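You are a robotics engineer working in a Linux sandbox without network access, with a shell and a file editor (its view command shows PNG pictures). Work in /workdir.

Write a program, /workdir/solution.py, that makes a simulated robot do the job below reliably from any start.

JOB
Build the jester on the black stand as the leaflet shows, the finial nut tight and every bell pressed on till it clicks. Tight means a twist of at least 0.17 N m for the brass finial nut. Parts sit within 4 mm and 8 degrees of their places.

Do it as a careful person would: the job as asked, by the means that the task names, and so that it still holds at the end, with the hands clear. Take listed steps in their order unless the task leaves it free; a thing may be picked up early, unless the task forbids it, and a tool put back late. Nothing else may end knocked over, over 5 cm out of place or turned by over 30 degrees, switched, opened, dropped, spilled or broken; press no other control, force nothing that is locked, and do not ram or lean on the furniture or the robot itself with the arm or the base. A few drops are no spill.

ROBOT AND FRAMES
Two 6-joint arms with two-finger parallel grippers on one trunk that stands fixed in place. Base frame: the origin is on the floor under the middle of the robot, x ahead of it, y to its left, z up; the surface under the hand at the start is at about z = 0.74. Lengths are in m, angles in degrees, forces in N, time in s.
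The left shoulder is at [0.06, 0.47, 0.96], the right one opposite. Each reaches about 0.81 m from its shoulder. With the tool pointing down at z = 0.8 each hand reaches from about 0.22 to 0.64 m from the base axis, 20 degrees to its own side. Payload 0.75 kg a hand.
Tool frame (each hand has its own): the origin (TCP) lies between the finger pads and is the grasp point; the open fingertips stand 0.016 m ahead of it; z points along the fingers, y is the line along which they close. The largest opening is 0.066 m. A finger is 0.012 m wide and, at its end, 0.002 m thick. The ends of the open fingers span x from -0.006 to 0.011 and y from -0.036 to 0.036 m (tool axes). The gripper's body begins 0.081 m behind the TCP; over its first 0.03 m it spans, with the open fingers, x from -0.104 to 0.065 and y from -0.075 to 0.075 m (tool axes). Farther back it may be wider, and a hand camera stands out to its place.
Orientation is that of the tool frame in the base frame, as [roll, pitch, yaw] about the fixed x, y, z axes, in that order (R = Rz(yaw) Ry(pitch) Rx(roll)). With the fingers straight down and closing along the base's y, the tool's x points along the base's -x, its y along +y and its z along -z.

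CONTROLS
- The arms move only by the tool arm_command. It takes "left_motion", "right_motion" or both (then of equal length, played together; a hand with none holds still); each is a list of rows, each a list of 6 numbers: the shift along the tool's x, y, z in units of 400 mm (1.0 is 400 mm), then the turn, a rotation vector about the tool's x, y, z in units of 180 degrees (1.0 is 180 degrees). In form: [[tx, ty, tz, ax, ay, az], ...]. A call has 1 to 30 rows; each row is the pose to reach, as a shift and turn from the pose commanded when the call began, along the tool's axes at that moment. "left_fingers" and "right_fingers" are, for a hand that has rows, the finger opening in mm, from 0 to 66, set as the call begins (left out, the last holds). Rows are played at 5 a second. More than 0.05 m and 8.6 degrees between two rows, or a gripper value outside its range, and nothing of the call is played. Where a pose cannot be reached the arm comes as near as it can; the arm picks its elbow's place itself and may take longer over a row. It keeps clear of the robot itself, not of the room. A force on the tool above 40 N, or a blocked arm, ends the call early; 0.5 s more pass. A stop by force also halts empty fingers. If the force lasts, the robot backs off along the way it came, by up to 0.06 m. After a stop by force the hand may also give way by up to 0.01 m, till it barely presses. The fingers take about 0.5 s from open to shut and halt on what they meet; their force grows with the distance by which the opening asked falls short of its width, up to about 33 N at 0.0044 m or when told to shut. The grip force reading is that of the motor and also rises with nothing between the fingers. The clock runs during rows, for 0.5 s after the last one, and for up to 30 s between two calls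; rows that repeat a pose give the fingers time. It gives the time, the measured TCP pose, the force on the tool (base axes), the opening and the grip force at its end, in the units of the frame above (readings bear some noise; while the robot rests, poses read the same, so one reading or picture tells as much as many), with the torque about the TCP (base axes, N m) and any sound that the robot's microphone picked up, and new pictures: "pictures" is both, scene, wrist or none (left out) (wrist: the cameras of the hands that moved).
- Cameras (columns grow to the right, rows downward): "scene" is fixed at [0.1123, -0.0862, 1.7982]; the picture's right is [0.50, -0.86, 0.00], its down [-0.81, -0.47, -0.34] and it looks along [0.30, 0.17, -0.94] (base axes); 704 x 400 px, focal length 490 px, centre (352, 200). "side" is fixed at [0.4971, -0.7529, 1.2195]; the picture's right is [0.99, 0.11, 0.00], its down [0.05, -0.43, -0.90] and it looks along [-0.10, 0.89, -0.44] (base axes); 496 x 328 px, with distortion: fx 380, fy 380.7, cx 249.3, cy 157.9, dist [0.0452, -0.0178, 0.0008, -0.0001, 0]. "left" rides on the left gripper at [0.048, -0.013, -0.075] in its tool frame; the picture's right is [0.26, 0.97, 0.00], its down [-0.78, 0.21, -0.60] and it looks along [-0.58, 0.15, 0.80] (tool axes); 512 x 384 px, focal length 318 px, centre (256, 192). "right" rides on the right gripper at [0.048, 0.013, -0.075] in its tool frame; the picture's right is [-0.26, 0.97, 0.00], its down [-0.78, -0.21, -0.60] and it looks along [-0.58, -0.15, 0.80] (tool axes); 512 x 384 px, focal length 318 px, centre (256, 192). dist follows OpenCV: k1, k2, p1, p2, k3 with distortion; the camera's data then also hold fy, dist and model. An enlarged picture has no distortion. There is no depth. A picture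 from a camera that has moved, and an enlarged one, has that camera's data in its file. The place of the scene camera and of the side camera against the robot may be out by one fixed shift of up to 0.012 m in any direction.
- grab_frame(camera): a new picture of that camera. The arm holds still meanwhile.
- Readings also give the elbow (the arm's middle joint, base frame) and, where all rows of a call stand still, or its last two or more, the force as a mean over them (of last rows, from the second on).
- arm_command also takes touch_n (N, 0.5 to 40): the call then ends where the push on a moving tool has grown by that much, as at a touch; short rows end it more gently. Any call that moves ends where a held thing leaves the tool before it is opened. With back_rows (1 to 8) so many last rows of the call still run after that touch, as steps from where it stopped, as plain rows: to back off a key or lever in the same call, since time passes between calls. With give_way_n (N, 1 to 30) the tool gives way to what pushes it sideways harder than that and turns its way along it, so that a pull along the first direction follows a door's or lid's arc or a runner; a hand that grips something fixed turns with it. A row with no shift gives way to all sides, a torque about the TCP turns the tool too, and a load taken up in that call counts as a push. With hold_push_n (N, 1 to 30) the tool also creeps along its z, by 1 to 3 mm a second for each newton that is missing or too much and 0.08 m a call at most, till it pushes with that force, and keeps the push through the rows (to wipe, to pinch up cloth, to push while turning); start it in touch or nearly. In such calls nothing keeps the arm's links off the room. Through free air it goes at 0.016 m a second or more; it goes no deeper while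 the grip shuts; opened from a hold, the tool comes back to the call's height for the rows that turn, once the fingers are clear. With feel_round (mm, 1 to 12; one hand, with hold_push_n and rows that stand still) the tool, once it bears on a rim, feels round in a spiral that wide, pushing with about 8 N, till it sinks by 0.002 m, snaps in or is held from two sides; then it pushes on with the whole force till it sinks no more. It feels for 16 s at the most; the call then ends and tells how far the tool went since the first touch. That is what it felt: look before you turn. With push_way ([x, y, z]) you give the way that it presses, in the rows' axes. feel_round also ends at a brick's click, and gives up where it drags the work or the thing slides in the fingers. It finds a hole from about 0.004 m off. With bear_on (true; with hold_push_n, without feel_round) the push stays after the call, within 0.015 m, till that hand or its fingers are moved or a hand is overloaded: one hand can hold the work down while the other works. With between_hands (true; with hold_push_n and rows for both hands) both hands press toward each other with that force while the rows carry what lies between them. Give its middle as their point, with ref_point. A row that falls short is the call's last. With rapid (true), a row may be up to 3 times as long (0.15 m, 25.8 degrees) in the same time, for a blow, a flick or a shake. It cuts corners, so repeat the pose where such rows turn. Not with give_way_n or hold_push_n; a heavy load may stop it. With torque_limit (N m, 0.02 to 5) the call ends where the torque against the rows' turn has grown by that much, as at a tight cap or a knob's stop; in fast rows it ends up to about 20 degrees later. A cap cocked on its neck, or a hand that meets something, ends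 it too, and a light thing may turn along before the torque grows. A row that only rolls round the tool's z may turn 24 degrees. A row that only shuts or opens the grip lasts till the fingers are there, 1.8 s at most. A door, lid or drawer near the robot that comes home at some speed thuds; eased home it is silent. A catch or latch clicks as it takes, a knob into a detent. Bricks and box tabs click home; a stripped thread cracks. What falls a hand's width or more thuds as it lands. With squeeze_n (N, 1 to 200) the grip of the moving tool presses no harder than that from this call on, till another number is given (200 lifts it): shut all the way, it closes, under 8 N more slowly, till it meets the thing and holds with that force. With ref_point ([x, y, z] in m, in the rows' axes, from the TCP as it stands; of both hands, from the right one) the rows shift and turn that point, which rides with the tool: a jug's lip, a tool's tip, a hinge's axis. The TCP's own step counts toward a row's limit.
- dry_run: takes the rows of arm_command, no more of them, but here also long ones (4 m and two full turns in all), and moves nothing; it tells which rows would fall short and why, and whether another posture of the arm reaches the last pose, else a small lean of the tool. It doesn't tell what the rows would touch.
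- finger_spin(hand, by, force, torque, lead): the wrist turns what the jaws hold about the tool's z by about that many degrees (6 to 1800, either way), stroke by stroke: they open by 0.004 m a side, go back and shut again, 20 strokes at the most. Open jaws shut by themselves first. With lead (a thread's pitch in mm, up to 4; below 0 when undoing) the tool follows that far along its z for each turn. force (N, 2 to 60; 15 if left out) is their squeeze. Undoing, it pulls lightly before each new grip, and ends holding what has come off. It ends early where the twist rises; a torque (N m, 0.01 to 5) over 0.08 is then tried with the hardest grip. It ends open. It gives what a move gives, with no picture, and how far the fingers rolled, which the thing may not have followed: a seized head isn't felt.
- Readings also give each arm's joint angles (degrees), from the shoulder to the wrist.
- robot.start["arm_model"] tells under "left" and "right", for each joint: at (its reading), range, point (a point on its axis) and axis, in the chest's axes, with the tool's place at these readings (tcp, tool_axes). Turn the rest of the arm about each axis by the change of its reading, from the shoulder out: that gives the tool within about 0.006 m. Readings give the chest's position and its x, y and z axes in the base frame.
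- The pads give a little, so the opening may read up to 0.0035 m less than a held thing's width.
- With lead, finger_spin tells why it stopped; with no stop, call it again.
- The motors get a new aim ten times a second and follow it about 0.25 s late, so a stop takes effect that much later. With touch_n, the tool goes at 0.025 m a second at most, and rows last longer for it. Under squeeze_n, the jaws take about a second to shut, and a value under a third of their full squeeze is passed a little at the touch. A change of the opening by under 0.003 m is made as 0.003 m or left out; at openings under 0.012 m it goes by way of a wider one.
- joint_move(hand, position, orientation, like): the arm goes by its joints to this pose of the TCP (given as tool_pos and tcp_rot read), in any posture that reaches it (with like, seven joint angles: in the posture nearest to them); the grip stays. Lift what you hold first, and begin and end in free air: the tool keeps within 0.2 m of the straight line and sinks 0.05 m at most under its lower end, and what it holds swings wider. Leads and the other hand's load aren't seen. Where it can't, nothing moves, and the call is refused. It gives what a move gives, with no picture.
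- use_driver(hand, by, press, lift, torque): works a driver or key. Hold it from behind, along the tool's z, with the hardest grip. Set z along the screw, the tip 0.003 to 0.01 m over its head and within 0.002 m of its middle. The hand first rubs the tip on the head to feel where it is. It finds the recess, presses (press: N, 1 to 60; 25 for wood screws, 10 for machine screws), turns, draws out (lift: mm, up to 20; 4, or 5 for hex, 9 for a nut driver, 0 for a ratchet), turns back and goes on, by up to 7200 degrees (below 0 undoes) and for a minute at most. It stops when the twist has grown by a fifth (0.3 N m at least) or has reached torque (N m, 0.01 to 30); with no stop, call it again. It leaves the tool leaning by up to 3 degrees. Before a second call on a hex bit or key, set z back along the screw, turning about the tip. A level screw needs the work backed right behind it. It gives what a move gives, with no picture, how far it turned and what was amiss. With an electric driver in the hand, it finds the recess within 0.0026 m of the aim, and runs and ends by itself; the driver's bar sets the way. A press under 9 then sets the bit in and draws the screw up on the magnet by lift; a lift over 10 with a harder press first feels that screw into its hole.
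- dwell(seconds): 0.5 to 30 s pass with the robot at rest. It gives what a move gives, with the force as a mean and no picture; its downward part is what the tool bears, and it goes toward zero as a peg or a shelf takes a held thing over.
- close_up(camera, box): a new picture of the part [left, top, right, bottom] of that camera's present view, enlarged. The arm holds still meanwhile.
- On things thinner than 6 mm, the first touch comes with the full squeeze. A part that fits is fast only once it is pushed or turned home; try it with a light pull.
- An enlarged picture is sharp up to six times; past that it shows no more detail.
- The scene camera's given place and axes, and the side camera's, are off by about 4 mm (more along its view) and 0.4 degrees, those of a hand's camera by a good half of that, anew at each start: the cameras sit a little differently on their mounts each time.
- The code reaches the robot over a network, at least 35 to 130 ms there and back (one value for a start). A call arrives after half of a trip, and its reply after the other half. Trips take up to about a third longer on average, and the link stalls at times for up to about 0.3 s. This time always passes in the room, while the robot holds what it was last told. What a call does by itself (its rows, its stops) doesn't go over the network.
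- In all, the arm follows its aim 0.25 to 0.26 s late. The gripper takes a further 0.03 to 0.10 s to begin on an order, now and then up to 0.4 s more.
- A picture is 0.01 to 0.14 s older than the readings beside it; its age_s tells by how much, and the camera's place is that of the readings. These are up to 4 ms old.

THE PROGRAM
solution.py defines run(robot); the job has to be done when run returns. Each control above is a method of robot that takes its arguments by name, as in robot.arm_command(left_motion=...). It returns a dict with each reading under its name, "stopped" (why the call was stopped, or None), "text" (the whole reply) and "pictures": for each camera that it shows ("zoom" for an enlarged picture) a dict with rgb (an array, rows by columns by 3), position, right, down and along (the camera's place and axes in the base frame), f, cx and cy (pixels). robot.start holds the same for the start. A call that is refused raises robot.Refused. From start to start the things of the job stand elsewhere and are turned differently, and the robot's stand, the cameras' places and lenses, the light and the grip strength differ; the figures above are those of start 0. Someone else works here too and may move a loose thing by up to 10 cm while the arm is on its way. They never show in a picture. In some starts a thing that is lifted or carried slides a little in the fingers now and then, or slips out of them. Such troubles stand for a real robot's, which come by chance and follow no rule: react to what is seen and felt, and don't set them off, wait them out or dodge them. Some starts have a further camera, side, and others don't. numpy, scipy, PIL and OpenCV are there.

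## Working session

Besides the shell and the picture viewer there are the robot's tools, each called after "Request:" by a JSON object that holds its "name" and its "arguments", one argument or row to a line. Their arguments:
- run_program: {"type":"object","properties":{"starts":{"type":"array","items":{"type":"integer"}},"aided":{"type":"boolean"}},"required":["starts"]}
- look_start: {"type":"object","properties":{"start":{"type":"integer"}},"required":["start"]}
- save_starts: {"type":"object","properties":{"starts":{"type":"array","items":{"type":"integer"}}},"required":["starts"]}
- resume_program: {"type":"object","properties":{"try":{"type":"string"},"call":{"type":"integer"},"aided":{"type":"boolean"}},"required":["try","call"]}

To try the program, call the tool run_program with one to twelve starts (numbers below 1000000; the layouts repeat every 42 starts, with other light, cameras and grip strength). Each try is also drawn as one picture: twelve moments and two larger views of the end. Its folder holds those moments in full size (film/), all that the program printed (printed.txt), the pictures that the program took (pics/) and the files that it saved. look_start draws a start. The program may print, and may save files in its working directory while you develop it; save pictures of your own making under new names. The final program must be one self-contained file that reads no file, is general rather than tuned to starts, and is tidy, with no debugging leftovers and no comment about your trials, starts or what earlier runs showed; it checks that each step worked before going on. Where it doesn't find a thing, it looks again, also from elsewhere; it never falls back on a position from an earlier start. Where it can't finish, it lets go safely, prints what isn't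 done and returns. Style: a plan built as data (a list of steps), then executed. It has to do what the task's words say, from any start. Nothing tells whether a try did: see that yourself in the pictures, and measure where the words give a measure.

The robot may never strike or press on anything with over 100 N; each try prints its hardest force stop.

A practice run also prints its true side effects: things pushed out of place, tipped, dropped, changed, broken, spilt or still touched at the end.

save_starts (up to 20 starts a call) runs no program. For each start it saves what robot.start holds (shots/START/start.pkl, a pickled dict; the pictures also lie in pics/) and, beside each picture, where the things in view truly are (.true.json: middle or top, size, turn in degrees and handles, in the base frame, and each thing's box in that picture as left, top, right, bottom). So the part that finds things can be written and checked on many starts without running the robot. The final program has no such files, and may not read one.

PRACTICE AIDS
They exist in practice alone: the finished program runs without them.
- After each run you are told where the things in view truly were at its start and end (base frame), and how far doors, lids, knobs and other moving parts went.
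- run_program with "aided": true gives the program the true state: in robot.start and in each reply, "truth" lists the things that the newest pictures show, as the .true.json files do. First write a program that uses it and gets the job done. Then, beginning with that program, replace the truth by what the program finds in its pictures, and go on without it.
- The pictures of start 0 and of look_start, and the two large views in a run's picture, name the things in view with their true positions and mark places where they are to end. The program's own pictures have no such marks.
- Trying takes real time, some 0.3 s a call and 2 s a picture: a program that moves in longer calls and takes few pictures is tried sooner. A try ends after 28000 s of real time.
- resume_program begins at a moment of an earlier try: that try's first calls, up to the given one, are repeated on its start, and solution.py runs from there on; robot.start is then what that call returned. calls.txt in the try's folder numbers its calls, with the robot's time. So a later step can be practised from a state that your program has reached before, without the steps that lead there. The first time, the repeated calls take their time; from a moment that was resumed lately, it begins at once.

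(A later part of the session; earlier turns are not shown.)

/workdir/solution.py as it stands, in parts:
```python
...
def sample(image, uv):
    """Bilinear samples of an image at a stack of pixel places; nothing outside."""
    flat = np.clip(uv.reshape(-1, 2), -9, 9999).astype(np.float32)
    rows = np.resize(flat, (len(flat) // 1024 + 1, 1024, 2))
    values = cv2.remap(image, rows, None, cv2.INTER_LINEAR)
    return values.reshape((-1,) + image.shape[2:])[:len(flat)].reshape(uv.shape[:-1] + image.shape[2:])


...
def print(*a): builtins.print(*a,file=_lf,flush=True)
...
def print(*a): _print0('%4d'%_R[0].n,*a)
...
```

```bash
cd /workdir && diff -r src src_055; cat mk.sh; timeout 560 sh mk.sh 3; tail -15 m3.txt | cut -c1-200
```

```text
diff -r src/h_search.py src_055/h_search.py
6d5
< SEARCHED_AFTER_LOSS = np.array([[-0.229, -0.66], [0.36, 0.6]])
56d54
<         self.area = SEARCHED_AFTER_LOSS if bench.phantoms else SEARCHED
65c63
<         seen = ~picture.covered(picture.hands) & (plan[..., 0] > self.area[0, 0])
---
>         seen = ~picture.covered(picture.hands) & (plan[..., 0] > SEARCHED[0, 0])
103c101
<         xs, ys = (np.arange(low, high, cell) for low, high in self.area.T)
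---
>         xs, ys = (np.arange(low, high, cell) for low, high in SEARCHED.T)
for n in "$@"; do timeout 560 python3 mock.py runs/036_start$n/ck_006?.pkl > m$n.txt 2>&1; done
  l green horn lean 30 put lean 16 cross 0.00 leeway 36 witness az -94 el 35 d 0.27 witness az -161 el 35 d 0.21
  r green horn lean 24 SET DOWN at [343. -81. 756.] pick 3.2/2.1 put 0.9/1.9 both inf/inf meet 5.7/8.1 rough 1.7 4s
  r green horn lean 6 PASS
  l green horn lean 39 put lean 31 cross 0.00 leeway 43 witness az -77 el 23 d 0.27 witness az -145 el 56 d 0.27
  r red horn lean 38 SET DOWN at [343. -81. 756.] pick 3.0/2.0 put 1.0/1.4 both 5.5/6.7 meet 5.6/inf rough 1.6 5s
  l red horn lean 31 put lean 70 cross 0.00 leeway 14 witness az -73 el 40 d 0.27 witness az -117 el 49 d 0.21Done: stand the horns in the crown

  r gold bell lean 37 put lean 45 cross 0.00 leeway 27 witness az 116 el 26 d 0.16
  r gold bell lean 23 put lean 30 cross 0.22 leeway 24 witness az 108 el 34 d 0.21
  r gold bell lean 10 SET DOWN at [328. -66. 759.] 
  l gold bell lean 15 put lean 15 cross 0.00 leeway 46 witness az -93 el 21 d 0.21
  l gold bell lean 3 put lean 8 cross 0.00 leeway 37 witness az -98 el 15 d 0.16Done: press the gold bells on the horns
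Done: leave the rack where it stood

calls 1287 183s
```

```bash
cd /workdir && cat src/?_*.py > solution.py && python3 -c "import solution; print('ok')" && wc solution.py && awk 'length>120' solution.py | wc -l && grep -n "open(\|pickle\|truth\|import " solution.py && cp solution.py old/solution_056.py && rm -rf src_056 && cp -r src src_056 && python3 - <<'E'
import random,glob,re
used={int(re.search(r'start(\d+)',d).group(1)) for d in glob.glob('/workdir/runs/*_start*')}
out=[]
for l in random.sample(range(42),12):
    while True:
        n=l+42*random.randrange(5,2000)
        if n not in used: break
    out.append(n)
print(out,[n%42 for n in out])
E
```

```text
ok
  2845  16954 139095 solution.py
0
2:import contextlib
3:import functools
4:import itertools
5:from dataclasses import dataclass
7:import cv2
8:import numpy as np
9:from numpy.linalg import norm
10:from scipy.interpolate import CubicSpline
11:from scipy.ndimage import gaussian_filter1d, maximum_filter1d
12:from scipy.spatial import cKDTree
13:from scipy.spatial.transform import Rotation
[43813, 61742, 45705, 57268, 57408, 7975, 73501, 16441, 77478, 33159, 16630, 52085] [7, 2, 9, 22, 36, 37, 1, 19, 30, 21, 40, 5]
```

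Request:
{"name": "run_program", "arguments": {
  "starts": [43813,61742,45705,57268,57408,7975,73501,16441,77478,33159,16630,52085]
}}

```text
start 43813: the program ran to its end; ended at 2916 s after 1634 calls; force stops 0; side effects: none; picture: runs/056_start43813/film.png
truly, at the start (base frame, m): black jester stand middle [0.456, 0.098, 0.827], turned -46.0 degrees; purple ruff middle [0.505, 0.313, 0.757], turned -46.0 degrees; yellow frill middle [0.426, 0.488, 0.755], turned -81.0 degrees; masked jester head middle [0.359, 0.325, 0.777], turned -46.0 degrees; harlequin crown middle [0.367, 0.235, 0.76], turned -71.0 degrees; red horn middle [0.522, -0.068, 0.796], turned -1.0 degrees; green horn middle [0.576, -0.039, 0.756], turned -52.0 degrees; red horn middle [0.592, 0.029, 0.753], turned 68.0 degrees; green horn middle [0.573, -0.162, 0.756], turned -48.0 degrees; brass finial nut middle [0.332, 0.491, 0.762], turned 100.0 degrees; silver bell middle [0.496, -0.357, 0.749], turned 91.0 degrees; gold bell middle [0.416, -0.217, 0.759], turned -69.0 degrees; silver bell middle [0.308, -0.072, 0.76], turned 3.0 degrees; gold bell middle [0.337, -0.023, 0.759], turned -89.0 degrees; silver bell middle [0.298, -0.153, 0.76], turned 83.0 degrees; gold bell middle [0.313, 0.063, 0.759], turned 103.0 degrees
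truly, at the end (base frame, m): black jester stand middle [0.448, 0.104, 0.827], turned -53.0 degrees; purple ruff middle [0.448, 0.104, 0.795], turned -142.0 degrees; yellow frill middle [0.448, 0.104, 0.809], turned -53.0 degrees; masked jester head middle [0.448, 0.104, 0.844], turned -54.0 degrees; harlequin crown middle [0.448, 0.104, 0.883], turned -55.0 degrees; red horn middle [0.471, 0.07, 0.916], turned -55.0 degrees; green horn middle [0.414, 0.081, 0.916], turned -145.0 degrees; red horn middle [0.425, 0.137, 0.917], turned 125.0 degrees; green horn middle [0.481, 0.127, 0.917], turned 35.0 degrees; brass finial nut middle [0.448, 0.104, 0.907], turned 27.0 degrees; silver bell middle [0.455, 0.16, 0.802], turned 97.0 degrees; gold bell middle [0.5, 0.14, 0.963], turned -38.0 degrees; silver bell middle [0.392, 0.111, 0.802], turned -7.0 degrees; gold bell middle [0.412, 0.156, 0.963], turned 5.0 degrees; silver bell middle [0.505, 0.096, 0.802], turned 68.0 degrees; gold bell middle [0.396, 0.068, 0.963], turned 110.0 degrees
Done: clear the space round the stand
Done: put the ruff on the post
Done: press the silver bells on the ruff
Done: put the frill on the post
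Done: put the head on the post
Done: put the crown on the post
Done: set the nut on the thread
The nut is tight with 0.22 N m
Done: screw the nut tight
Done: see which way the face looks
Done: stand the horns in the crown
Done: press the gold bells on the horns
Done: leave the rack where it stood

start 61742: the program ran to its end; ended at 3926 s after 2188 calls; force stops 0; side effects: none; picture: runs/056_start61742/film.png
truly, at the start (base frame, m): black jester stand middle [0.52, 0.079, 0.827], turned -45.0 degrees; purple ruff middle [0.555, 0.302, 0.757], turned 171.0 degrees; yellow frill middle [0.484, 0.481, 0.755], turned -55.0 degrees; masked jester head middle [0.422, 0.353, 0.777], turned -178.0 degrees; harlequin crown middle [0.431, 0.215, 0.76], turned -70.0 degrees; red horn middle [0.668, -0.056, 0.754], turned 141.0 degrees; green horn middle [0.694, -0.179, 0.751], turned 82.0 degrees; red horn middle [0.66, -0.105, 0.756], turned 42.0 degrees; green horn middle [0.565, -0.415, 0.747], turned -121.0 degrees; brass finial nut middle [0.337, 0.491, 0.757], turned 28.0 degrees; silver bell middle [0.361, 0.051, 0.76], turned 48.0 degrees; gold bell middle [0.462, -0.298, 0.759], turned 2.0 degrees; silver bell middle [0.405, -0.1, 0.76], turned 52.0 degrees; gold bell middle [0.404, -0.282, 0.759], turned 112.0 degrees; silver bell middle [0.47, -0.054, 0.76], turned 141.0 degrees; gold bell middle [0.365, -0.254, 0.759], turned -80.0 degrees
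truly, at the end (base frame, m): black jester stand middle [0.514, 0.083, 0.827], turned -47.0 degrees; purple ruff middle [0.515, 0.083, 0.795], turned -138.0 degrees; yellow frill middle [0.515, 0.082, 0.809], turned -138.0 degrees; masked jester head middle [0.515, 0.083, 0.844], turned -140.0 degrees; harlequin crown middle [0.514, 0.082, 0.883], turned -50.0 degrees; red horn middle [0.483, 0.056, 0.917], turned -140.0 degrees; green horn middle [0.541, 0.051, 0.917], turned -50.0 degrees; red horn middle [0.546, 0.109, 0.917], turned 40.0 degrees; green horn middle [0.488, 0.114, 0.917], turned 130.0 degrees; brass finial nut middle [0.514, 0.083, 0.907], turned -155.0 degrees; silver bell middle [0.458, 0.085, 0.802], turned 12.0 degrees; gold bell middle [0.466, 0.041, 0.963], turned 55.0 degrees; silver bell middle [0.572, 0.08, 0.802], turned 26.0 degrees; gold bell middle [0.563, 0.124, 0.963], turned 164.0 degrees; silver bell middle [0.517, 0.139, 0.802], turned -180.0 degrees; gold bell middle [0.555, 0.034, 0.963], turned -174.0 degrees
Done: clear the space round the stand
Done: put the ruff on the post
Setback: the right arm does not reach there
Done: press the silver bells on the ruff
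Done: put the frill on the post
Done: put the head on the post
Done: put the crown on the post
Done: set the nut on the thread
The nut is tight with 0.21 N m
Done: screw the nut tight
Done: see which way the face looks
Setback: the fingers do not get round the green horn
Done: stand the horns in the crown
Done: press the gold bells on the horns
Done: leave the rack where it stood

start 45705: the program ran to its end; ended at 4191 s after 2249 calls; force stops 0; side effects: none; picture: runs/056_start45705/film.png
truly, at the start (base frame, m): black jester stand middle [0.487, 0.063, 0.827], turned 172.0 degrees; purple ruff middle [0.513, 0.222, 0.757], turned 4.0 degrees; yellow frill middle [0.466, 0.474, 0.755], turned -111.0 degrees; masked jester head middle [0.329, 0.31, 0.777], turned 68.0 degrees; harlequin crown middle [0.313, 0.164, 0.76], turned 162.0 degrees; red horn middle [0.585, -0.167, 0.756], turned -60.0 degrees; green horn middle [0.581, -0.095, 0.756], turned -48.0 degrees; red horn middle [0.497, -0.372, 0.747], turned -151.0 degrees; green horn middle [0.582, -0.275, 0.756], turned 130.0 degrees; brass finial nut middle [0.365, 0.47, 0.762], turned -90.0 degrees; silver bell middle [0.294, -0.139, 0.76], turned -47.0 degrees; gold bell middle [0.298, -0.256, 0.759], turned 34.0 degrees; silver bell middle [0.285, -0.055, 0.76], turned 9.0 degrees; gold bell middle [0.354, -0.217, 0.759], turned 54.0 degrees; silver bell middle [0.422, -0.149, 0.76], turned -127.0 degrees; gold bell middle [0.324, -0.322, 0.759], turned -57.0 degrees
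truly, at the end (base frame, m): black jester stand middle [0.486, 0.072, 0.827], turned 178.0 degrees; purple ruff middle [0.486, 0.072, 0.795], turned -93.0 degrees; yellow frill middle [0.486, 0.072, 0.809], turned 88.0 degrees; masked jester head middle [0.486, 0.072, 0.844], turned 83.0 degrees; harlequin crown middle [0.486, 0.072, 0.883], turned 173.0 degrees; red horn middle [0.491, 0.113, 0.917], turned 83.0 degrees; green horn middle [0.445, 0.077, 0.917], turned 173.0 degrees; red horn middle [0.48, 0.032, 0.917], turned -97.0 degrees; green horn middle [0.526, 0.067, 0.917], turned -7.0 degrees; brass finial nut middle [0.486, 0.072, 0.907], turned -65.0 degrees; silver bell middle [0.524, 0.03, 0.802], turned -139.0 degrees; gold bell middle [0.548, 0.064, 0.963], turned -42.0 degrees; silver bell middle [0.528, 0.11, 0.802], turned 46.0 degrees; gold bell middle [0.477, 0.009, 0.963], turned -68.0 degrees; silver bell middle [0.444, 0.034, 0.802], turned -105.0 degrees; gold bell middle [0.423, 0.079, 0.963], turned -113.0 degrees
Done: clear the space round the stand
Done: put the ruff on the post
Done: press the silver bells on the ruff
Done: put the frill on the post
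Setback: the left arm was stopped: stopped in row 3 (left hand): the held thing left the tool; the commanded pose is now the measured one
Setback: the head is not where it was
Done: put the head on the post
Done: put the crown on the post
Done: set the nut on the thread
Setback: the crown is not where it was
The nut is tight with 0.18 N m
Done: screw the nut tight
Done: see which way the face looks
Done: stand the horns in the crown
Setback: the gold bell does not click
Done: press the gold bells on the horns
Done: leave the rack where it stood

start 57268: the program ran to its end; ended at 3537 s after 1821 calls; force stops 0; side effects: none; picture: runs/056_start57268/film.png
truly, at the start (base frame, m): black jester stand middle [0.48, 0.071, 0.827], turned 89.0 degrees; purple ruff middle [0.552, 0.337, 0.757], turned -43.0 degrees; yellow frill middle [0.472, 0.454, 0.755], turned -78.0 degrees; masked jester head middle [0.368, 0.514, 0.777], turned 6.0 degrees; harlequin crown middle [0.396, 0.297, 0.76], turned 169.0 degrees; red horn middle [0.691, -0.138, 0.748], turned 73.0 degrees; green horn middle [0.638, 0.032, 0.756], turned 79.0 degrees; red horn middle [0.646, -0.065, 0.756], turned 150.0 degrees; green horn middle [0.661, -0.218, 0.756], turned -23.0 degrees; brass finial nut middle [0.349, 0.446, 0.762], turned -168.0 degrees; silver bell middle [0.378, -0.257, 0.76], turned -73.0 degrees; gold bell middle [0.377, 0.138, 0.759], turned -68.0 degrees; silver bell middle [0.351, -0.009, 0.76], turned -162.0 degrees; gold bell middle [0.463, -0.258, 0.759], turned 175.0 degrees; silver bell middle [0.526, -0.267, 0.76], turned 78.0 degrees; gold bell middle [0.456, -0.195, 0.759], turned 144.0 degrees
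truly, at the end (base frame, m): black jester stand middle [0.47, 0.072, 0.827], turned 85.0 degrees; purple ruff middle [0.47, 0.072, 0.795], turned -5.0 degrees; yellow frill middle [0.47, 0.072, 0.809], turned 175.0 degrees; masked jester head middle [0.47, 0.072, 0.844], turned -97.0 degrees; harlequin crown middle [0.47, 0.072, 0.883], turned 83.0 degrees; red horn middle [0.475, 0.112, 0.916], turned 83.0 degrees; green horn middle [0.43, 0.077, 0.916], turned 173.0 degrees; red horn middle [0.466, 0.031, 0.917], turned -97.0 degrees; green horn middle [0.511, 0.067, 0.916], turned -7.0 degrees; brass finial nut middle [0.47, 0.072, 0.907], turned 62.0 degrees; silver bell middle [0.507, 0.028, 0.802], turned -155.0 degrees; gold bell middle [0.463, 0.009, 0.963], turned -94.0 degrees; silver bell middle [0.434, 0.115, 0.802], turned -81.0 degrees; gold bell middle [0.533, 0.064, 0.963], turned -68.0 degrees; silver bell middle [0.427, 0.035, 0.802], turned 87.0 degrees; gold bell middle [0.478, 0.135, 0.963], turned -127.0 degrees
Done: clear the space round the stand
Done: put the ruff on the post
Done: press the silver bells on the ruff
Done: put the frill on the post
Done: put the head on the post
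Done: put the crown on the post
Done: set the nut on the thread
The nut is tight with 0.29 N m
Done: screw the nut tight
Done: see which way the face looks
Setback: the left arm was stopped: stopped in row 8 (left hand): the held thing left the tool; the commanded pose is now the measured one
Done: stand the horns in the crown
Done: press the gold bells on the horns
Done: leave the rack where it stood

start 57408: the program ran to its end; ended at 3920 s after 2065 calls; force stops 0; side effects: none; picture: runs/056_start57408/film.png
truly, at the start (base frame, m): black jester stand middle [0.512, 0.082, 0.827], turned -46.0 degrees; purple ruff middle [0.563, 0.296, 0.757], turned -46.0 degrees; yellow frill middle [0.498, 0.496, 0.753], turned 114.0 degrees; masked jester head middle [0.416, 0.309, 0.777], turned -46.0 degrees; harlequin crown middle [0.425, 0.219, 0.76], turned -71.0 degrees; red horn middle [0.662, -0.048, 0.754], turned 166.0 degrees; green horn middle [0.679, -0.319, 0.747], turned -13.0 degrees; red horn middle [0.624, -0.157, 0.756], turned 152.0 degrees; green horn middle [0.639, -0.234, 0.756], turned -11.0 degrees; brass finial nut middle [0.408, 0.408, 0.762], turned 24.0 degrees; silver bell middle [0.335, -0.172, 0.76], turned -166.0 degrees; gold bell middle [0.394, -0.045, 0.759], turned -48.0 degrees; silver bell middle [0.355, 0.043, 0.76], turned 8.0 degrees; gold bell middle [0.353, -0.216, 0.759], turned 112.0 degrees; silver bell middle [0.346, -0.305, 0.76], turned -165.0 degrees; gold bell middle [0.44, -0.125, 0.759], turned 55.0 degrees
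truly, at the end (base frame, m): black jester stand middle [0.495, 0.083, 0.827], turned -57.0 degrees; purple ruff middle [0.495, 0.082, 0.795], turned -147.0 degrees; yellow frill middle [0.495, 0.082, 0.809], turned -58.0 degrees; masked jester head middle [0.495, 0.082, 0.844], turned -148.0 degrees; harlequin crown middle [0.495, 0.082, 0.883], turned -58.0 degrees; red horn middle [0.461, 0.061, 0.916], turned -148.0 degrees; green horn middle [0.473, 0.117, 0.917], turned 122.0 degrees; red horn middle [0.53, 0.104, 0.916], turned 32.0 degrees; green horn middle [0.517, 0.048, 0.916], turned -58.0 degrees; brass finial nut middle [0.495, 0.083, 0.907], turned -131.0 degrees; silver bell middle [0.483, 0.027, 0.802], turned -118.0 degrees; gold bell middle [0.461, 0.136, 0.963], turned 50.0 degrees; silver bell middle [0.44, 0.095, 0.802], turned -29.0 degrees; gold bell middle [0.529, 0.029, 0.963], turned -156.0 degrees; silver bell middle [0.551, 0.07, 0.802], turned -56.0 degrees; gold bell middle [0.549, 0.116, 0.963], turned 61.0 degrees
Done: clear the space round the stand
Done: put the ruff on the post
Done: press the silver bells on the ruff
Done: put the frill on the post
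Setback: the head is not in its place
Done: put the head on the post
Done: put the crown on the post
Done: set the nut on the thread
Setback: the left arm fell short
Setback: the left arm fell short
Setback: the left arm fell short
Setback: the left arm fell short
Setback: the left arm fell short
Setback: the left arm fell short
Setback: the left arm fell short
Setback: the left arm fell short
Setback: the left arm fell short
Setback: the left arm fell short
The nut is tight with 0.21 N m
Done: screw the nut tight
Done: see which way the face looks
Done: stand the horns in the crown
Done: press the gold bells on the horns
Done: leave the rack where it stood

start 7975: the program ran to its end; ended at 3571 s after 1912 calls; force stops 0; side effects: none; picture: runs/056_start7975/film.png
truly, at the start (base frame, m): black jester stand middle [0.496, 0.07, 0.827], turned -177.0 degrees; purple ruff middle [0.558, 0.296, 0.757], turned -45.0 degrees; yellow frill middle [0.507, 0.458, 0.755], turned 120.0 degrees; masked jester head middle [0.373, 0.263, 0.777], turned 112.0 degrees; harlequin crown middle [0.367, 0.15, 0.76], turned -86.0 degrees; red horn middle [0.661, -0.268, 0.753], turned -118.0 degrees; green horn middle [0.559, -0.302, 0.756], turned 67.0 degrees; red horn middle [0.646, 0.139, 0.756], turned -95.0 degrees; green horn middle [0.656, -0.133, 0.756], turned -12.0 degrees; brass finial nut middle [0.351, 0.444, 0.762], turned -97.0 degrees; silver bell middle [0.45, 0.175, 0.76], turned 30.0 degrees; gold bell middle [0.351, -0.198, 0.759], turned -1.0 degrees; silver bell middle [0.368, -0.269, 0.76], turned 120.0 degrees; gold bell middle [0.445, -0.278, 0.759], turned -17.0 degrees; silver bell middle [0.383, -0.031, 0.76], turned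 110.0 degrees; gold bell middle [0.351, 0.039, 0.759], turned -163.0 degrees
truly, at the end (base frame, m): black jester stand middle [0.483, 0.072, 0.827], turned 174.0 degrees; purple ruff middle [0.483, 0.072, 0.795], turned -5.0 degrees; yellow frill middle [0.483, 0.072, 0.809], turned 173.0 degrees; masked jester head middle [0.483, 0.072, 0.844], turned 82.0 degrees; harlequin crown middle [0.483, 0.072, 0.883], turned -99.0 degrees; red horn middle [0.489, 0.112, 0.917], turned 81.0 degrees; green horn middle [0.524, 0.066, 0.917], turned -9.0 degrees; red horn middle [0.477, 0.031, 0.917], turned -99.0 degrees; green horn middle [0.443, 0.078, 0.917], turned 171.0 degrees; brass finial nut middle [0.483, 0.072, 0.907], turned -63.0 degrees; silver bell middle [0.527, 0.108, 0.802], turned 13.0 degrees; gold bell middle [0.546, 0.062, 0.963], turned 110.0 degrees; silver bell middle [0.439, 0.035, 0.802], turned -140.0 degrees; gold bell middle [0.493, 0.134, 0.963], turned 53.0 degrees; silver bell middle [0.447, 0.116, 0.802], turned -172.0 degrees; gold bell middle [0.421, 0.081, 0.963], turned 154.0 degrees
Done: clear the space round the stand
Done: put the ruff on the post
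Done: press the silver bells on the ruff
Done: put the frill on the post
Done: put the head on the post
Done: put the crown on the post
Done: set the nut on the thread
The nut is tight with 0.21 N m
Done: screw the nut tight
Done: see which way the face looks
Setback: the left arm fell short
Done: stand the horns in the crown
Done: press the gold bells on the horns
Done: leave the rack where it stood

start 73501: the program ran to its end; ended at 6874 s after 3543 calls; force stops 2, the hardest at 40 N; side effects: none; picture: runs/056_start73501/film.png
truly, at the start (base frame, m): black jester stand middle [0.499, -0.028, 0.827], turned -167.0 degrees; purple ruff middle [0.548, 0.216, 0.757], turned 84.0 degrees; yellow frill middle [0.437, 0.401, 0.754], turned 81.0 degrees; masked jester head middle [0.323, 0.238, 0.777], turned 26.0 degrees; harlequin crown middle [0.38, 0.125, 0.76], turned -70.0 degrees; red horn middle [0.502, -0.1, 0.766], turned 149.0 degrees; green horn middle [0.631, -0.18, 0.761], turned 168.0 degrees; red horn middle [0.632, -0.136, 0.754], turned 102.0 degrees; green horn middle [0.663, -0.386, 0.747], turned 32.0 degrees; brass finial nut middle [0.312, 0.16, 0.762], turned -29.0 degrees; silver bell middle [0.335, 0.025, 0.76], turned 13.0 degrees; gold bell middle [0.399, -0.138, 0.759], turned -133.0 degrees; silver bell middle [0.326, -0.335, 0.76], turned -171.0 degrees; gold bell middle [0.321, -0.226, 0.759], turned 180.0 degrees; silver bell middle [0.446, -0.235, 0.76], turned -3.0 degrees; gold bell middle [0.468, -0.435, 0.748], turned -83.0 degrees
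truly, at the end (base frame, m): black jester stand middle [0.502, -0.029, 0.827], turned -170.0 degrees; purple ruff middle [0.502, -0.029, 0.795], turned 10.0 degrees; yellow frill middle [0.502, -0.03, 0.809], turned -82.0 degrees; masked jester head middle [0.502, -0.029, 0.844], turned -82.0 degrees; harlequin crown middle [0.502, -0.029, 0.883], turned 8.0 degrees; red horn middle [0.373, -0.075, 0.756], turned 171.0 degrees; green horn middle [0.35, 0.065, 0.756], turned -118.0 degrees; red horn middle [0.632, -0.135, 0.754], turned 101.0 degrees; green horn middle [0.424, 0.126, 0.756], turned -134.0 degrees; brass finial nut middle [0.502, -0.029, 0.907], turned 178.0 degrees; silver bell middle [0.455, 0.004, 0.802], turned -92.0 degrees; gold bell middle [0.399, -0.138, 0.759], turned -133.0 degrees; silver bell middle [0.469, -0.076, 0.802], turned -143.0 degrees; gold bell middle [0.321, -0.226, 0.759], turned -180.0 degrees; silver bell middle [0.535, 0.017, 0.802], turned 120.0 degrees; gold bell middle [0.468, -0.435, 0.748], turned -83.0 degrees
tand
Done: put the ruff on the post
Setback: the silver bell has moved
Setback: the silver bell is not where it was
Setback: the silver bell is not where it was
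Setback: the silver bell is not where it was
Setback: the silver bell has moved
Setback: the silver bell is not where it was
Setback: the silver bell is not where it was
Setback: the silver bell is not where it was
Setback: the silver bell is not where it was
Setback: the fingers missed the silver bell
Setback: the fingers missed the silver bell
Setback: the silver bell is not where it was
Setback: neither hand can get hold of the silver bell
Setback: the silver bell is not where it was
Done: press the silver bells on the ruff
Done: put the frill on the post
Done: put the head on the post
Setback: the left arm was stopped: stopped in row 6 (left hand): the held thing left the tool; the commanded pose is now the measured one
Done: put the crown on the post
Setback: the left arm was stopped: stopped in row 7 (left hand): the held thing left the tool; the commanded pose is now the measured one
Setback: the nut does not go on
Setback: the nut has moved
Setback: the nut has moved
Setback: the nut has moved
Setback: the nut has moved
Setback: the nut has moved
Setback: the nut has moved
Setback: the nut has moved
Setback: the nut has moved
Done: set the nut on the thread
The nut is tight with 0.28 N m
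Done: screw the nut tight
Done: see which way the face looks
Setback: the left arm was stopped: stopped in row 27 (left hand): the arm was blocked (hand on the other arm); the commanded pose is now the measured one
Setback: the left arm was stopped: stopped in row 5 (left hand): the force on the tool passed its limit at 40 N (the readings are from after the stop) (hand on the other arm); the commanded pose is now the measured one
Setback: the green horn is not where it was
Setback: the green horn is not where it was
Setback: the green horn has moved
Setback: the right arm was stopped: stopped in row 30 (right hand): the force on the tool passed its limit at 40 N (the readings are from after the stop) (hand on the other arm); the commanded pose is now the measured one
Setback: the green horn has moved
Setback: the green horn has moved
Setback: the fingers do not get round the green horn
Setback: the green horn has moved
Setback: the green horn has moved
Setback: the green horn has moved
Not done: stand the horns in the crown
Not done: press the gold bells on the horns
Not done: leave the rack where it stood

start 16441: the program ran to its end; ended at 3312 s after 1903 calls; force stops 0; side effects: none; picture: runs/056_start16441/film.png
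truly, at the start (base frame, m): black jester stand middle [0.431, 0.095, 0.827], turned 175.0 degrees; purple ruff middle [0.563, 0.298, 0.757], turned -17.0 degrees; yellow frill middle [0.42, 0.496, 0.755], turned -96.0 degrees; masked jester head middle [0.416, 0.333, 0.777], turned -148.0 degrees; harlequin crown middle [0.32, 0.216, 0.76], turned 0.0 degrees; red horn middle [0.562, 0.149, 0.756], turned 155.0 degrees; green horn middle [0.576, -0.258, 0.756], turned -52.0 degrees; red horn middle [0.54, 0.079, 0.756], turned 0.0 degrees; green horn middle [0.621, -0.065, 0.758], turned 146.0 degrees; brass finial nut middle [0.333, 0.475, 0.762], turned -38.0 degrees; silver bell middle [0.404, -0.019, 0.76], turned -151.0 degrees; gold bell middle [0.444, -0.286, 0.759], turned -141.0 degrees; silver bell middle [0.389, -0.294, 0.76], turned -109.0 degrees; gold bell middle [0.483, -0.012, 0.759], turned -18.0 degrees; silver bell middle [0.383, -0.255, 0.76], turned 136.0 degrees; gold bell middle [0.351, -0.321, 0.75], turned 65.0 degrees
truly, at the end (base frame, m): black jester stand middle [0.423, 0.099, 0.827], turned 169.0 degrees; purple ruff middle [0.423, 0.099, 0.795], turned -101.0 degrees; yellow frill middle [0.423, 0.099, 0.809], turned 79.0 degrees; masked jester head middle [0.423, 0.099, 0.844], turned -103.0 degrees; harlequin crown middle [0.423, 0.099, 0.883], turned -13.0 degrees; red horn middle [0.432, 0.139, 0.917], turned 77.0 degrees; green horn middle [0.462, 0.09, 0.917], turned -13.0 degrees; red horn middle [0.414, 0.059, 0.917], turned -103.0 degrees; green horn middle [0.383, 0.108, 0.917], turned 167.0 degrees; brass finial nut middle [0.423, 0.099, 0.907], turned -101.0 degrees; silver bell middle [0.375, 0.067, 0.802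], turned -140.0 degrees; gold bell middle [0.409, 0.037, 0.963], turned 120.0 degrees; silver bell middle [0.391, 0.146, 0.802], turned 18.0 degrees; gold bell middle [0.361, 0.113, 0.963], turned -42.0 degrees; silver bell middle [0.47, 0.13, 0.802], turned 168.0 degrees; gold bell middle [0.484, 0.085, 0.963], turned -167.0 degrees
Done: clear the space round the stand
Done: put the ruff on the post
Setback: the silver bell has moved
Setback: the silver bell is not where it was
Done: press the silver bells on the ruff
Done: put the frill on the post
Done: put the head on the post
Done: put the crown on the post
Done: set the nut on the thread
The nut is tight with 0.28 N m
Done: screw the nut tight
Done: see which way the face looks
Done: stand the horns in the crown
Done: press the gold bells on the horns
Done: leave the rack where it stood

start 77478: the program ran to its end; ended at 3252 s after 1791 calls; force stops 0; side effects: none; picture: runs/056_start77478/film.png
truly, at the start (base frame, m): black jester stand middle [0.489, 0.157, 0.827], turned -150.0 degrees; purple ruff middle [0.537, 0.357, 0.757], turned -121.0 degrees; yellow frill middle [0.344, 0.363, 0.755], turned -41.0 degrees; masked jester head middle [0.32, 0.638, 0.768], turned -176.0 degrees; harlequin crown middle [0.326, 0.226, 0.76], turned 34.0 degrees; red horn middle [0.633, -0.097, 0.748], turned 78.0 degrees; green horn middle [0.525, -0.106, 0.796], turned -2.0 degrees; red horn middle [0.61, -0.028, 0.752], turned 33.0 degrees; green horn middle [0.575, -0.274, 0.747], turned -128.0 degrees; brass finial nut middle [0.317, 0.49, 0.762], turned -149.0 degrees; silver bell middle [0.404, -0.153, 0.76], turned -56.0 degrees; gold bell middle [0.371, -0.032, 0.759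], turned 35.0 degrees; silver bell middle [0.301, -0.108, 0.76], turned -138.0 degrees; gold bell middle [0.469, -0.211, 0.759], turned 136.0 degrees; silver bell middle [0.3, -0.284, 0.749], turned -55.0 degrees; gold bell middle [0.294, -0.032, 0.759], turned -12.0 degrees
truly, at the end (base frame, m): black jester stand middle [0.483, 0.158, 0.827], turned -160.0 degrees; purple ruff middle [0.483, 0.158, 0.795], turned 108.0 degrees; yellow frill middle [0.483, 0.158, 0.809], turned 19.0 degrees; masked jester head middle [0.483, 0.158, 0.844], turned 108.0 degrees; harlequin crown middle [0.483, 0.158, 0.883], turned 18.0 degrees; red horn middle [0.495, 0.119, 0.916], turned -72.0 degrees; green horn middle [0.444, 0.145, 0.917], turned -162.0 degrees; red horn middle [0.471, 0.197, 0.917], turned 108.0 degrees; green horn middle [0.522, 0.17, 0.916], turned 18.0 degrees; brass finial nut middle [0.483, 0.158, 0.907], turned 168.0 degrees; silver bell middle [0.432, 0.183, 0.802], turned -118.0 degrees; gold bell middle [0.464, 0.218, 0.963], turned 107.0 degrees; silver bell middle [0.457, 0.107, 0.802], turned -74.0 degrees; gold bell middle [0.543, 0.177, 0.963], turned 106.0 degrees; silver bell middle [0.534, 0.132, 0.802], turned -118.0 degrees; gold bell middle [0.423, 0.137, 0.963], turned -16.0 degrees
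Done: clear the space round the stand
Done: put the ruff on the post
Done: press the silver bells on the ruff
Done: put the frill on the post
Done: put the head on the post
Done: put the crown on the post
Done: set the nut on the thread
The nut is tight with 0.25 N m
Done: screw the nut tight
Done: see which way the face looks
Done: stand the horns in the crown
Done: press the gold bells on the horns
Done: leave the rack where it stood

start 33159: the program ran to its end; ended at 3410 s after 1920 calls; force stops 0; side effects: none; picture: runs/056_start33159/film.png
truly, at the start (base frame, m): black jester stand middle [0.452, 0.072, 0.827], turned -44.0 degrees; purple ruff middle [0.539, 0.389, 0.757], turned 104.0 degrees; yellow frill middle [0.385, 0.481, 0.754], turned -105.0 degrees; masked jester head middle [0.431, 0.241, 0.777], turned 165.0 degrees; harlequin crown middle [0.301, 0.098, 0.76], turned 67.0 degrees; red horn middle [0.585, -0.086, 0.756], turned -169.0 degrees; green horn middle [0.528, -0.33, 0.752], turned -119.0 degrees; red horn middle [0.594, -0.192, 0.753], turned -176.0 degrees; green horn middle [0.554, -0.174, 0.775], turned -150.0 degrees; brass finial nut middle [0.286, 0.434, 0.762], turned 22.0 degrees; silver bell middle [0.434, -0.322, 0.76], turned -163.0 degrees; gold bell middle [0.407, -0.05, 0.759], turned -178.0 degrees; silver bell middle [0.35, -0.061, 0.76], turned -147.0 degrees; gold bell middle [0.302, -0.142, 0.759], turned 51.0 degrees; silver bell middle [0.361, -0.301, 0.76], turned 177.0 degrees; gold bell middle [0.316, -0.209, 0.759], turned -167.0 degrees
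truly, at the end (base frame, m): black jester stand middle [0.438, 0.076, 0.827], turned -83.0 degrees; purple ruff middle [0.438, 0.076, 0.795], turned 98.0 degrees; yellow frill middle [0.438, 0.076, 0.809], turned 96.0 degrees; masked jester head middle [0.438, 0.076, 0.844], turned 95.0 degrees; harlequin crown middle [0.438, 0.076, 0.883], turned 4.0 degrees; red horn middle [0.435, 0.117, 0.917], turned 94.0 degrees; green horn middle [0.479, 0.079, 0.917], turned 4.0 degrees; red horn middle [0.441, 0.036, 0.917], turned -86.0 degrees; green horn middle [0.397, 0.073, 0.917], turned -176.0 degrees; brass finial nut middle [0.438, 0.076, 0.907], turned -16.0 degrees; silver bell middle [0.393, 0.111, 0.802], turned 131.0 degrees; gold bell middle [0.432, 0.14, 0.963], turned -145.0 degrees; silver bell middle [0.472, 0.122, 0.802], turned -142.0 degrees; gold bell middle [0.501, 0.081, 0.963], turned 51.0 degrees; silver bell middle [0.484, 0.042, 0.802], turned 97.0 degrees; gold bell middle [0.443, 0.013, 0.963], turned 75.0 degrees
Done: clear the space round the stand
Done: put the ruff on the post
Done: press the silver bells on the ruff
Done: put the frill on the post
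Done: put the head on the post
Done: put the crown on the post
Done: set the nut on the thread
The nut is tight with 0.21 N m
Done: screw the nut tight
Done: see which way the face looks
Done: stand the horns in the crown
Done: press the gold bells on the horns
Done: leave the rack where it stood

start 16630: the program ran to its end; ended at 3874 s after 2097 calls; force stops 0; side effects: none; picture: runs/056_start16630/film.png
truly, at the start (base frame, m): black jester stand middle [0.459, 0.12, 0.827], turned -47.0 degrees; purple ruff middle [0.55, 0.355, 0.757], turned 65.0 degrees; yellow frill middle [0.474, 0.501, 0.755], turned 166.0 degrees; masked jester head middle [0.381, 0.4, 0.777], turned -5.0 degrees; harlequin crown middle [0.316, 0.27, 0.76], turned 86.0 degrees; red horn middle [0.608, -0.042, 0.751], turned -24.0 degrees; green horn middle [0.513, -0.287, 0.756], turned 80.0 degrees; red horn middle [0.652, 0.132, 0.747], turned 46.0 degrees; green horn middle [0.588, -0.263, 0.752], turned 87.0 degrees; brass finial nut middle [0.335, 0.465, 0.762], turned -77.0 degrees; silver bell middle [0.4, -0.333, 0.749], turned 162.0 degrees; gold bell middle [0.315, -0.1, 0.759], turned 0.0 degrees; silver bell middle [0.303, 0.11, 0.76], turned -77.0 degrees; gold bell middle [0.33, -0.203, 0.759], turned -24.0 degrees; silver bell middle [0.367, -0.154, 0.76], turned 57.0 degrees; gold bell middle [0.412, -0.242, 0.759], turned -127.0 degrees
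truly, at the end (base frame, m): black jester stand middle [0.457, 0.121, 0.827], turned -48.0 degrees; purple ruff middle [0.458, 0.121, 0.795], turned -48.0 degrees; yellow frill middle [0.458, 0.121, 0.809], turned 41.0 degrees; masked jester head middle [0.458, 0.121, 0.844], turned -49.0 degrees; harlequin crown middle [0.457, 0.121, 0.883], turned 130.0 degrees; red horn middle [0.484, 0.09, 0.917], turned -50.0 degrees; green horn middle [0.426, 0.095, 0.917], turned -140.0 degrees; red horn middle [0.431, 0.152, 0.917], turned 130.0 degrees; green horn middle [0.488, 0.147, 0.917], turned 40.0 degrees; brass finial nut middle [0.457, 0.121, 0.907], turned -145.0 degrees; silver bell middle [0.515, 0.118, 0.802], turned -169.0 degrees; gold bell middle [0.416, 0.17, 0.963], turned 101.0 degrees; silver bell middle [0.461, 0.178, 0.802], turned -62.0 degrees; gold bell middle [0.506, 0.162, 0.963], turned -18.0 degrees; silver bell middle [0.455, 0.064, 0.802], turned 117.0 degrees; gold bell middle [0.409, 0.08, 0.963], turned -81.0 degrees
Done: clear the space round the stand
Setback: the ruff has moved
Setback: the ruff is not where it was
Done: put the ruff on the post
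Done: press the silver bells on the ruff
Done: put the frill on the post
Done: put the head on the post
Done: put the crown on the post
Done: set the nut on the thread
The nut is tight with 0.25 N m
Done: screw the nut tight
Done: see which way the face looks
Setback: the green horn cannot be passed on as it is held
Setback: the green horn cannot be seated as it is held
Done: stand the horns in the crown
Done: press the gold bells on the horns
Done: leave the rack where it stood

start 52085: the program ran to its end; ended at 3015 s after 1582 calls; force stops 0; side effects: none; picture: runs/056_start52085/film.png
truly, at the start (base frame, m): black jester stand middle [0.449, 0.114, 0.827], turned 138.0 degrees; purple ruff middle [0.51, 0.401, 0.757], turned -177.0 degrees; yellow frill middle [0.479, 0.547, 0.753], turned 69.0 degrees; masked jester head middle [0.342, 0.324, 0.777], turned 138.0 degrees; harlequin crown middle [0.298, 0.128, 0.76], turned 163.0 degrees; red horn middle [0.575, 0.046, 0.756], turned 64.0 degrees; green horn middle [0.646, -0.252, 0.747], turned 29.0 degrees; red horn middle [0.592, -0.106, 0.761], turned -102.0 degrees; green horn middle [0.578, -0.153, 0.756], turned -30.0 degrees; brass finial nut middle [0.292, 0.447, 0.762], turned -27.0 degrees; silver bell middle [0.394, -0.242, 0.76], turned 31.0 degrees; gold bell middle [0.291, -0.253, 0.759], turned -25.0 degrees; silver bell middle [0.359, -0.332, 0.75], turned -118.0 degrees; gold bell middle [0.489, -0.273, 0.751], turned 44.0 degrees; silver bell middle [0.349, -0.116, 0.76], turned 78.0 degrees; gold bell middle [0.302, -0.083, 0.759], turned 72.0 degrees
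truly, at the end (base frame, m): black jester stand middle [0.447, 0.116, 0.827], turned 138.0 degrees; purple ruff middle [0.447, 0.117, 0.795], turned 49.0 degrees; yellow frill middle [0.447, 0.116, 0.809], turned -43.0 degrees; masked jester head middle [0.447, 0.116, 0.844], turned 137.0 degrees; harlequin crown middle [0.447, 0.117, 0.883], turned 137.0 degrees; red horn middle [0.417, 0.144, 0.917], turned 137.0 degrees; green horn middle [0.419, 0.087, 0.917], turned -133.0 degrees; red horn middle [0.477, 0.089, 0.916], turned -43.0 degrees; green horn middle [0.475, 0.146, 0.916], turned 47.0 degrees; brass finial nut middle [0.447, 0.116, 0.907], turned -80.0 degrees; silver bell middle [0.451, 0.06, 0.802], turned -57.0 degrees; gold bell middle [0.493, 0.073, 0.963], turned -100.0 degrees; silver bell middle [0.504, 0.12, 0.802], turned -180.0 degrees; gold bell middle [0.404, 0.07, 0.963], turned -150.0 degrees; silver bell middle [0.443, 0.173, 0.802], turned 127.0 degrees; gold bell middle [0.49, 0.163, 0.963], turned 94.0 degrees
Done: clear the space round the stand
Done: put the ruff on the post
Done: press the silver bells on the ruff
Done: put the frill on the post
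Done: put the head on the post
Done: put the crown on the post
Done: set the nut on the thread
The nut is tight with 0.27 N m
Done: screw the nut tight
Done: see which way the face looks
Done: stand the horns in the crown
Done: press the gold bells on the horns
Done: leave the rack where it stood
```

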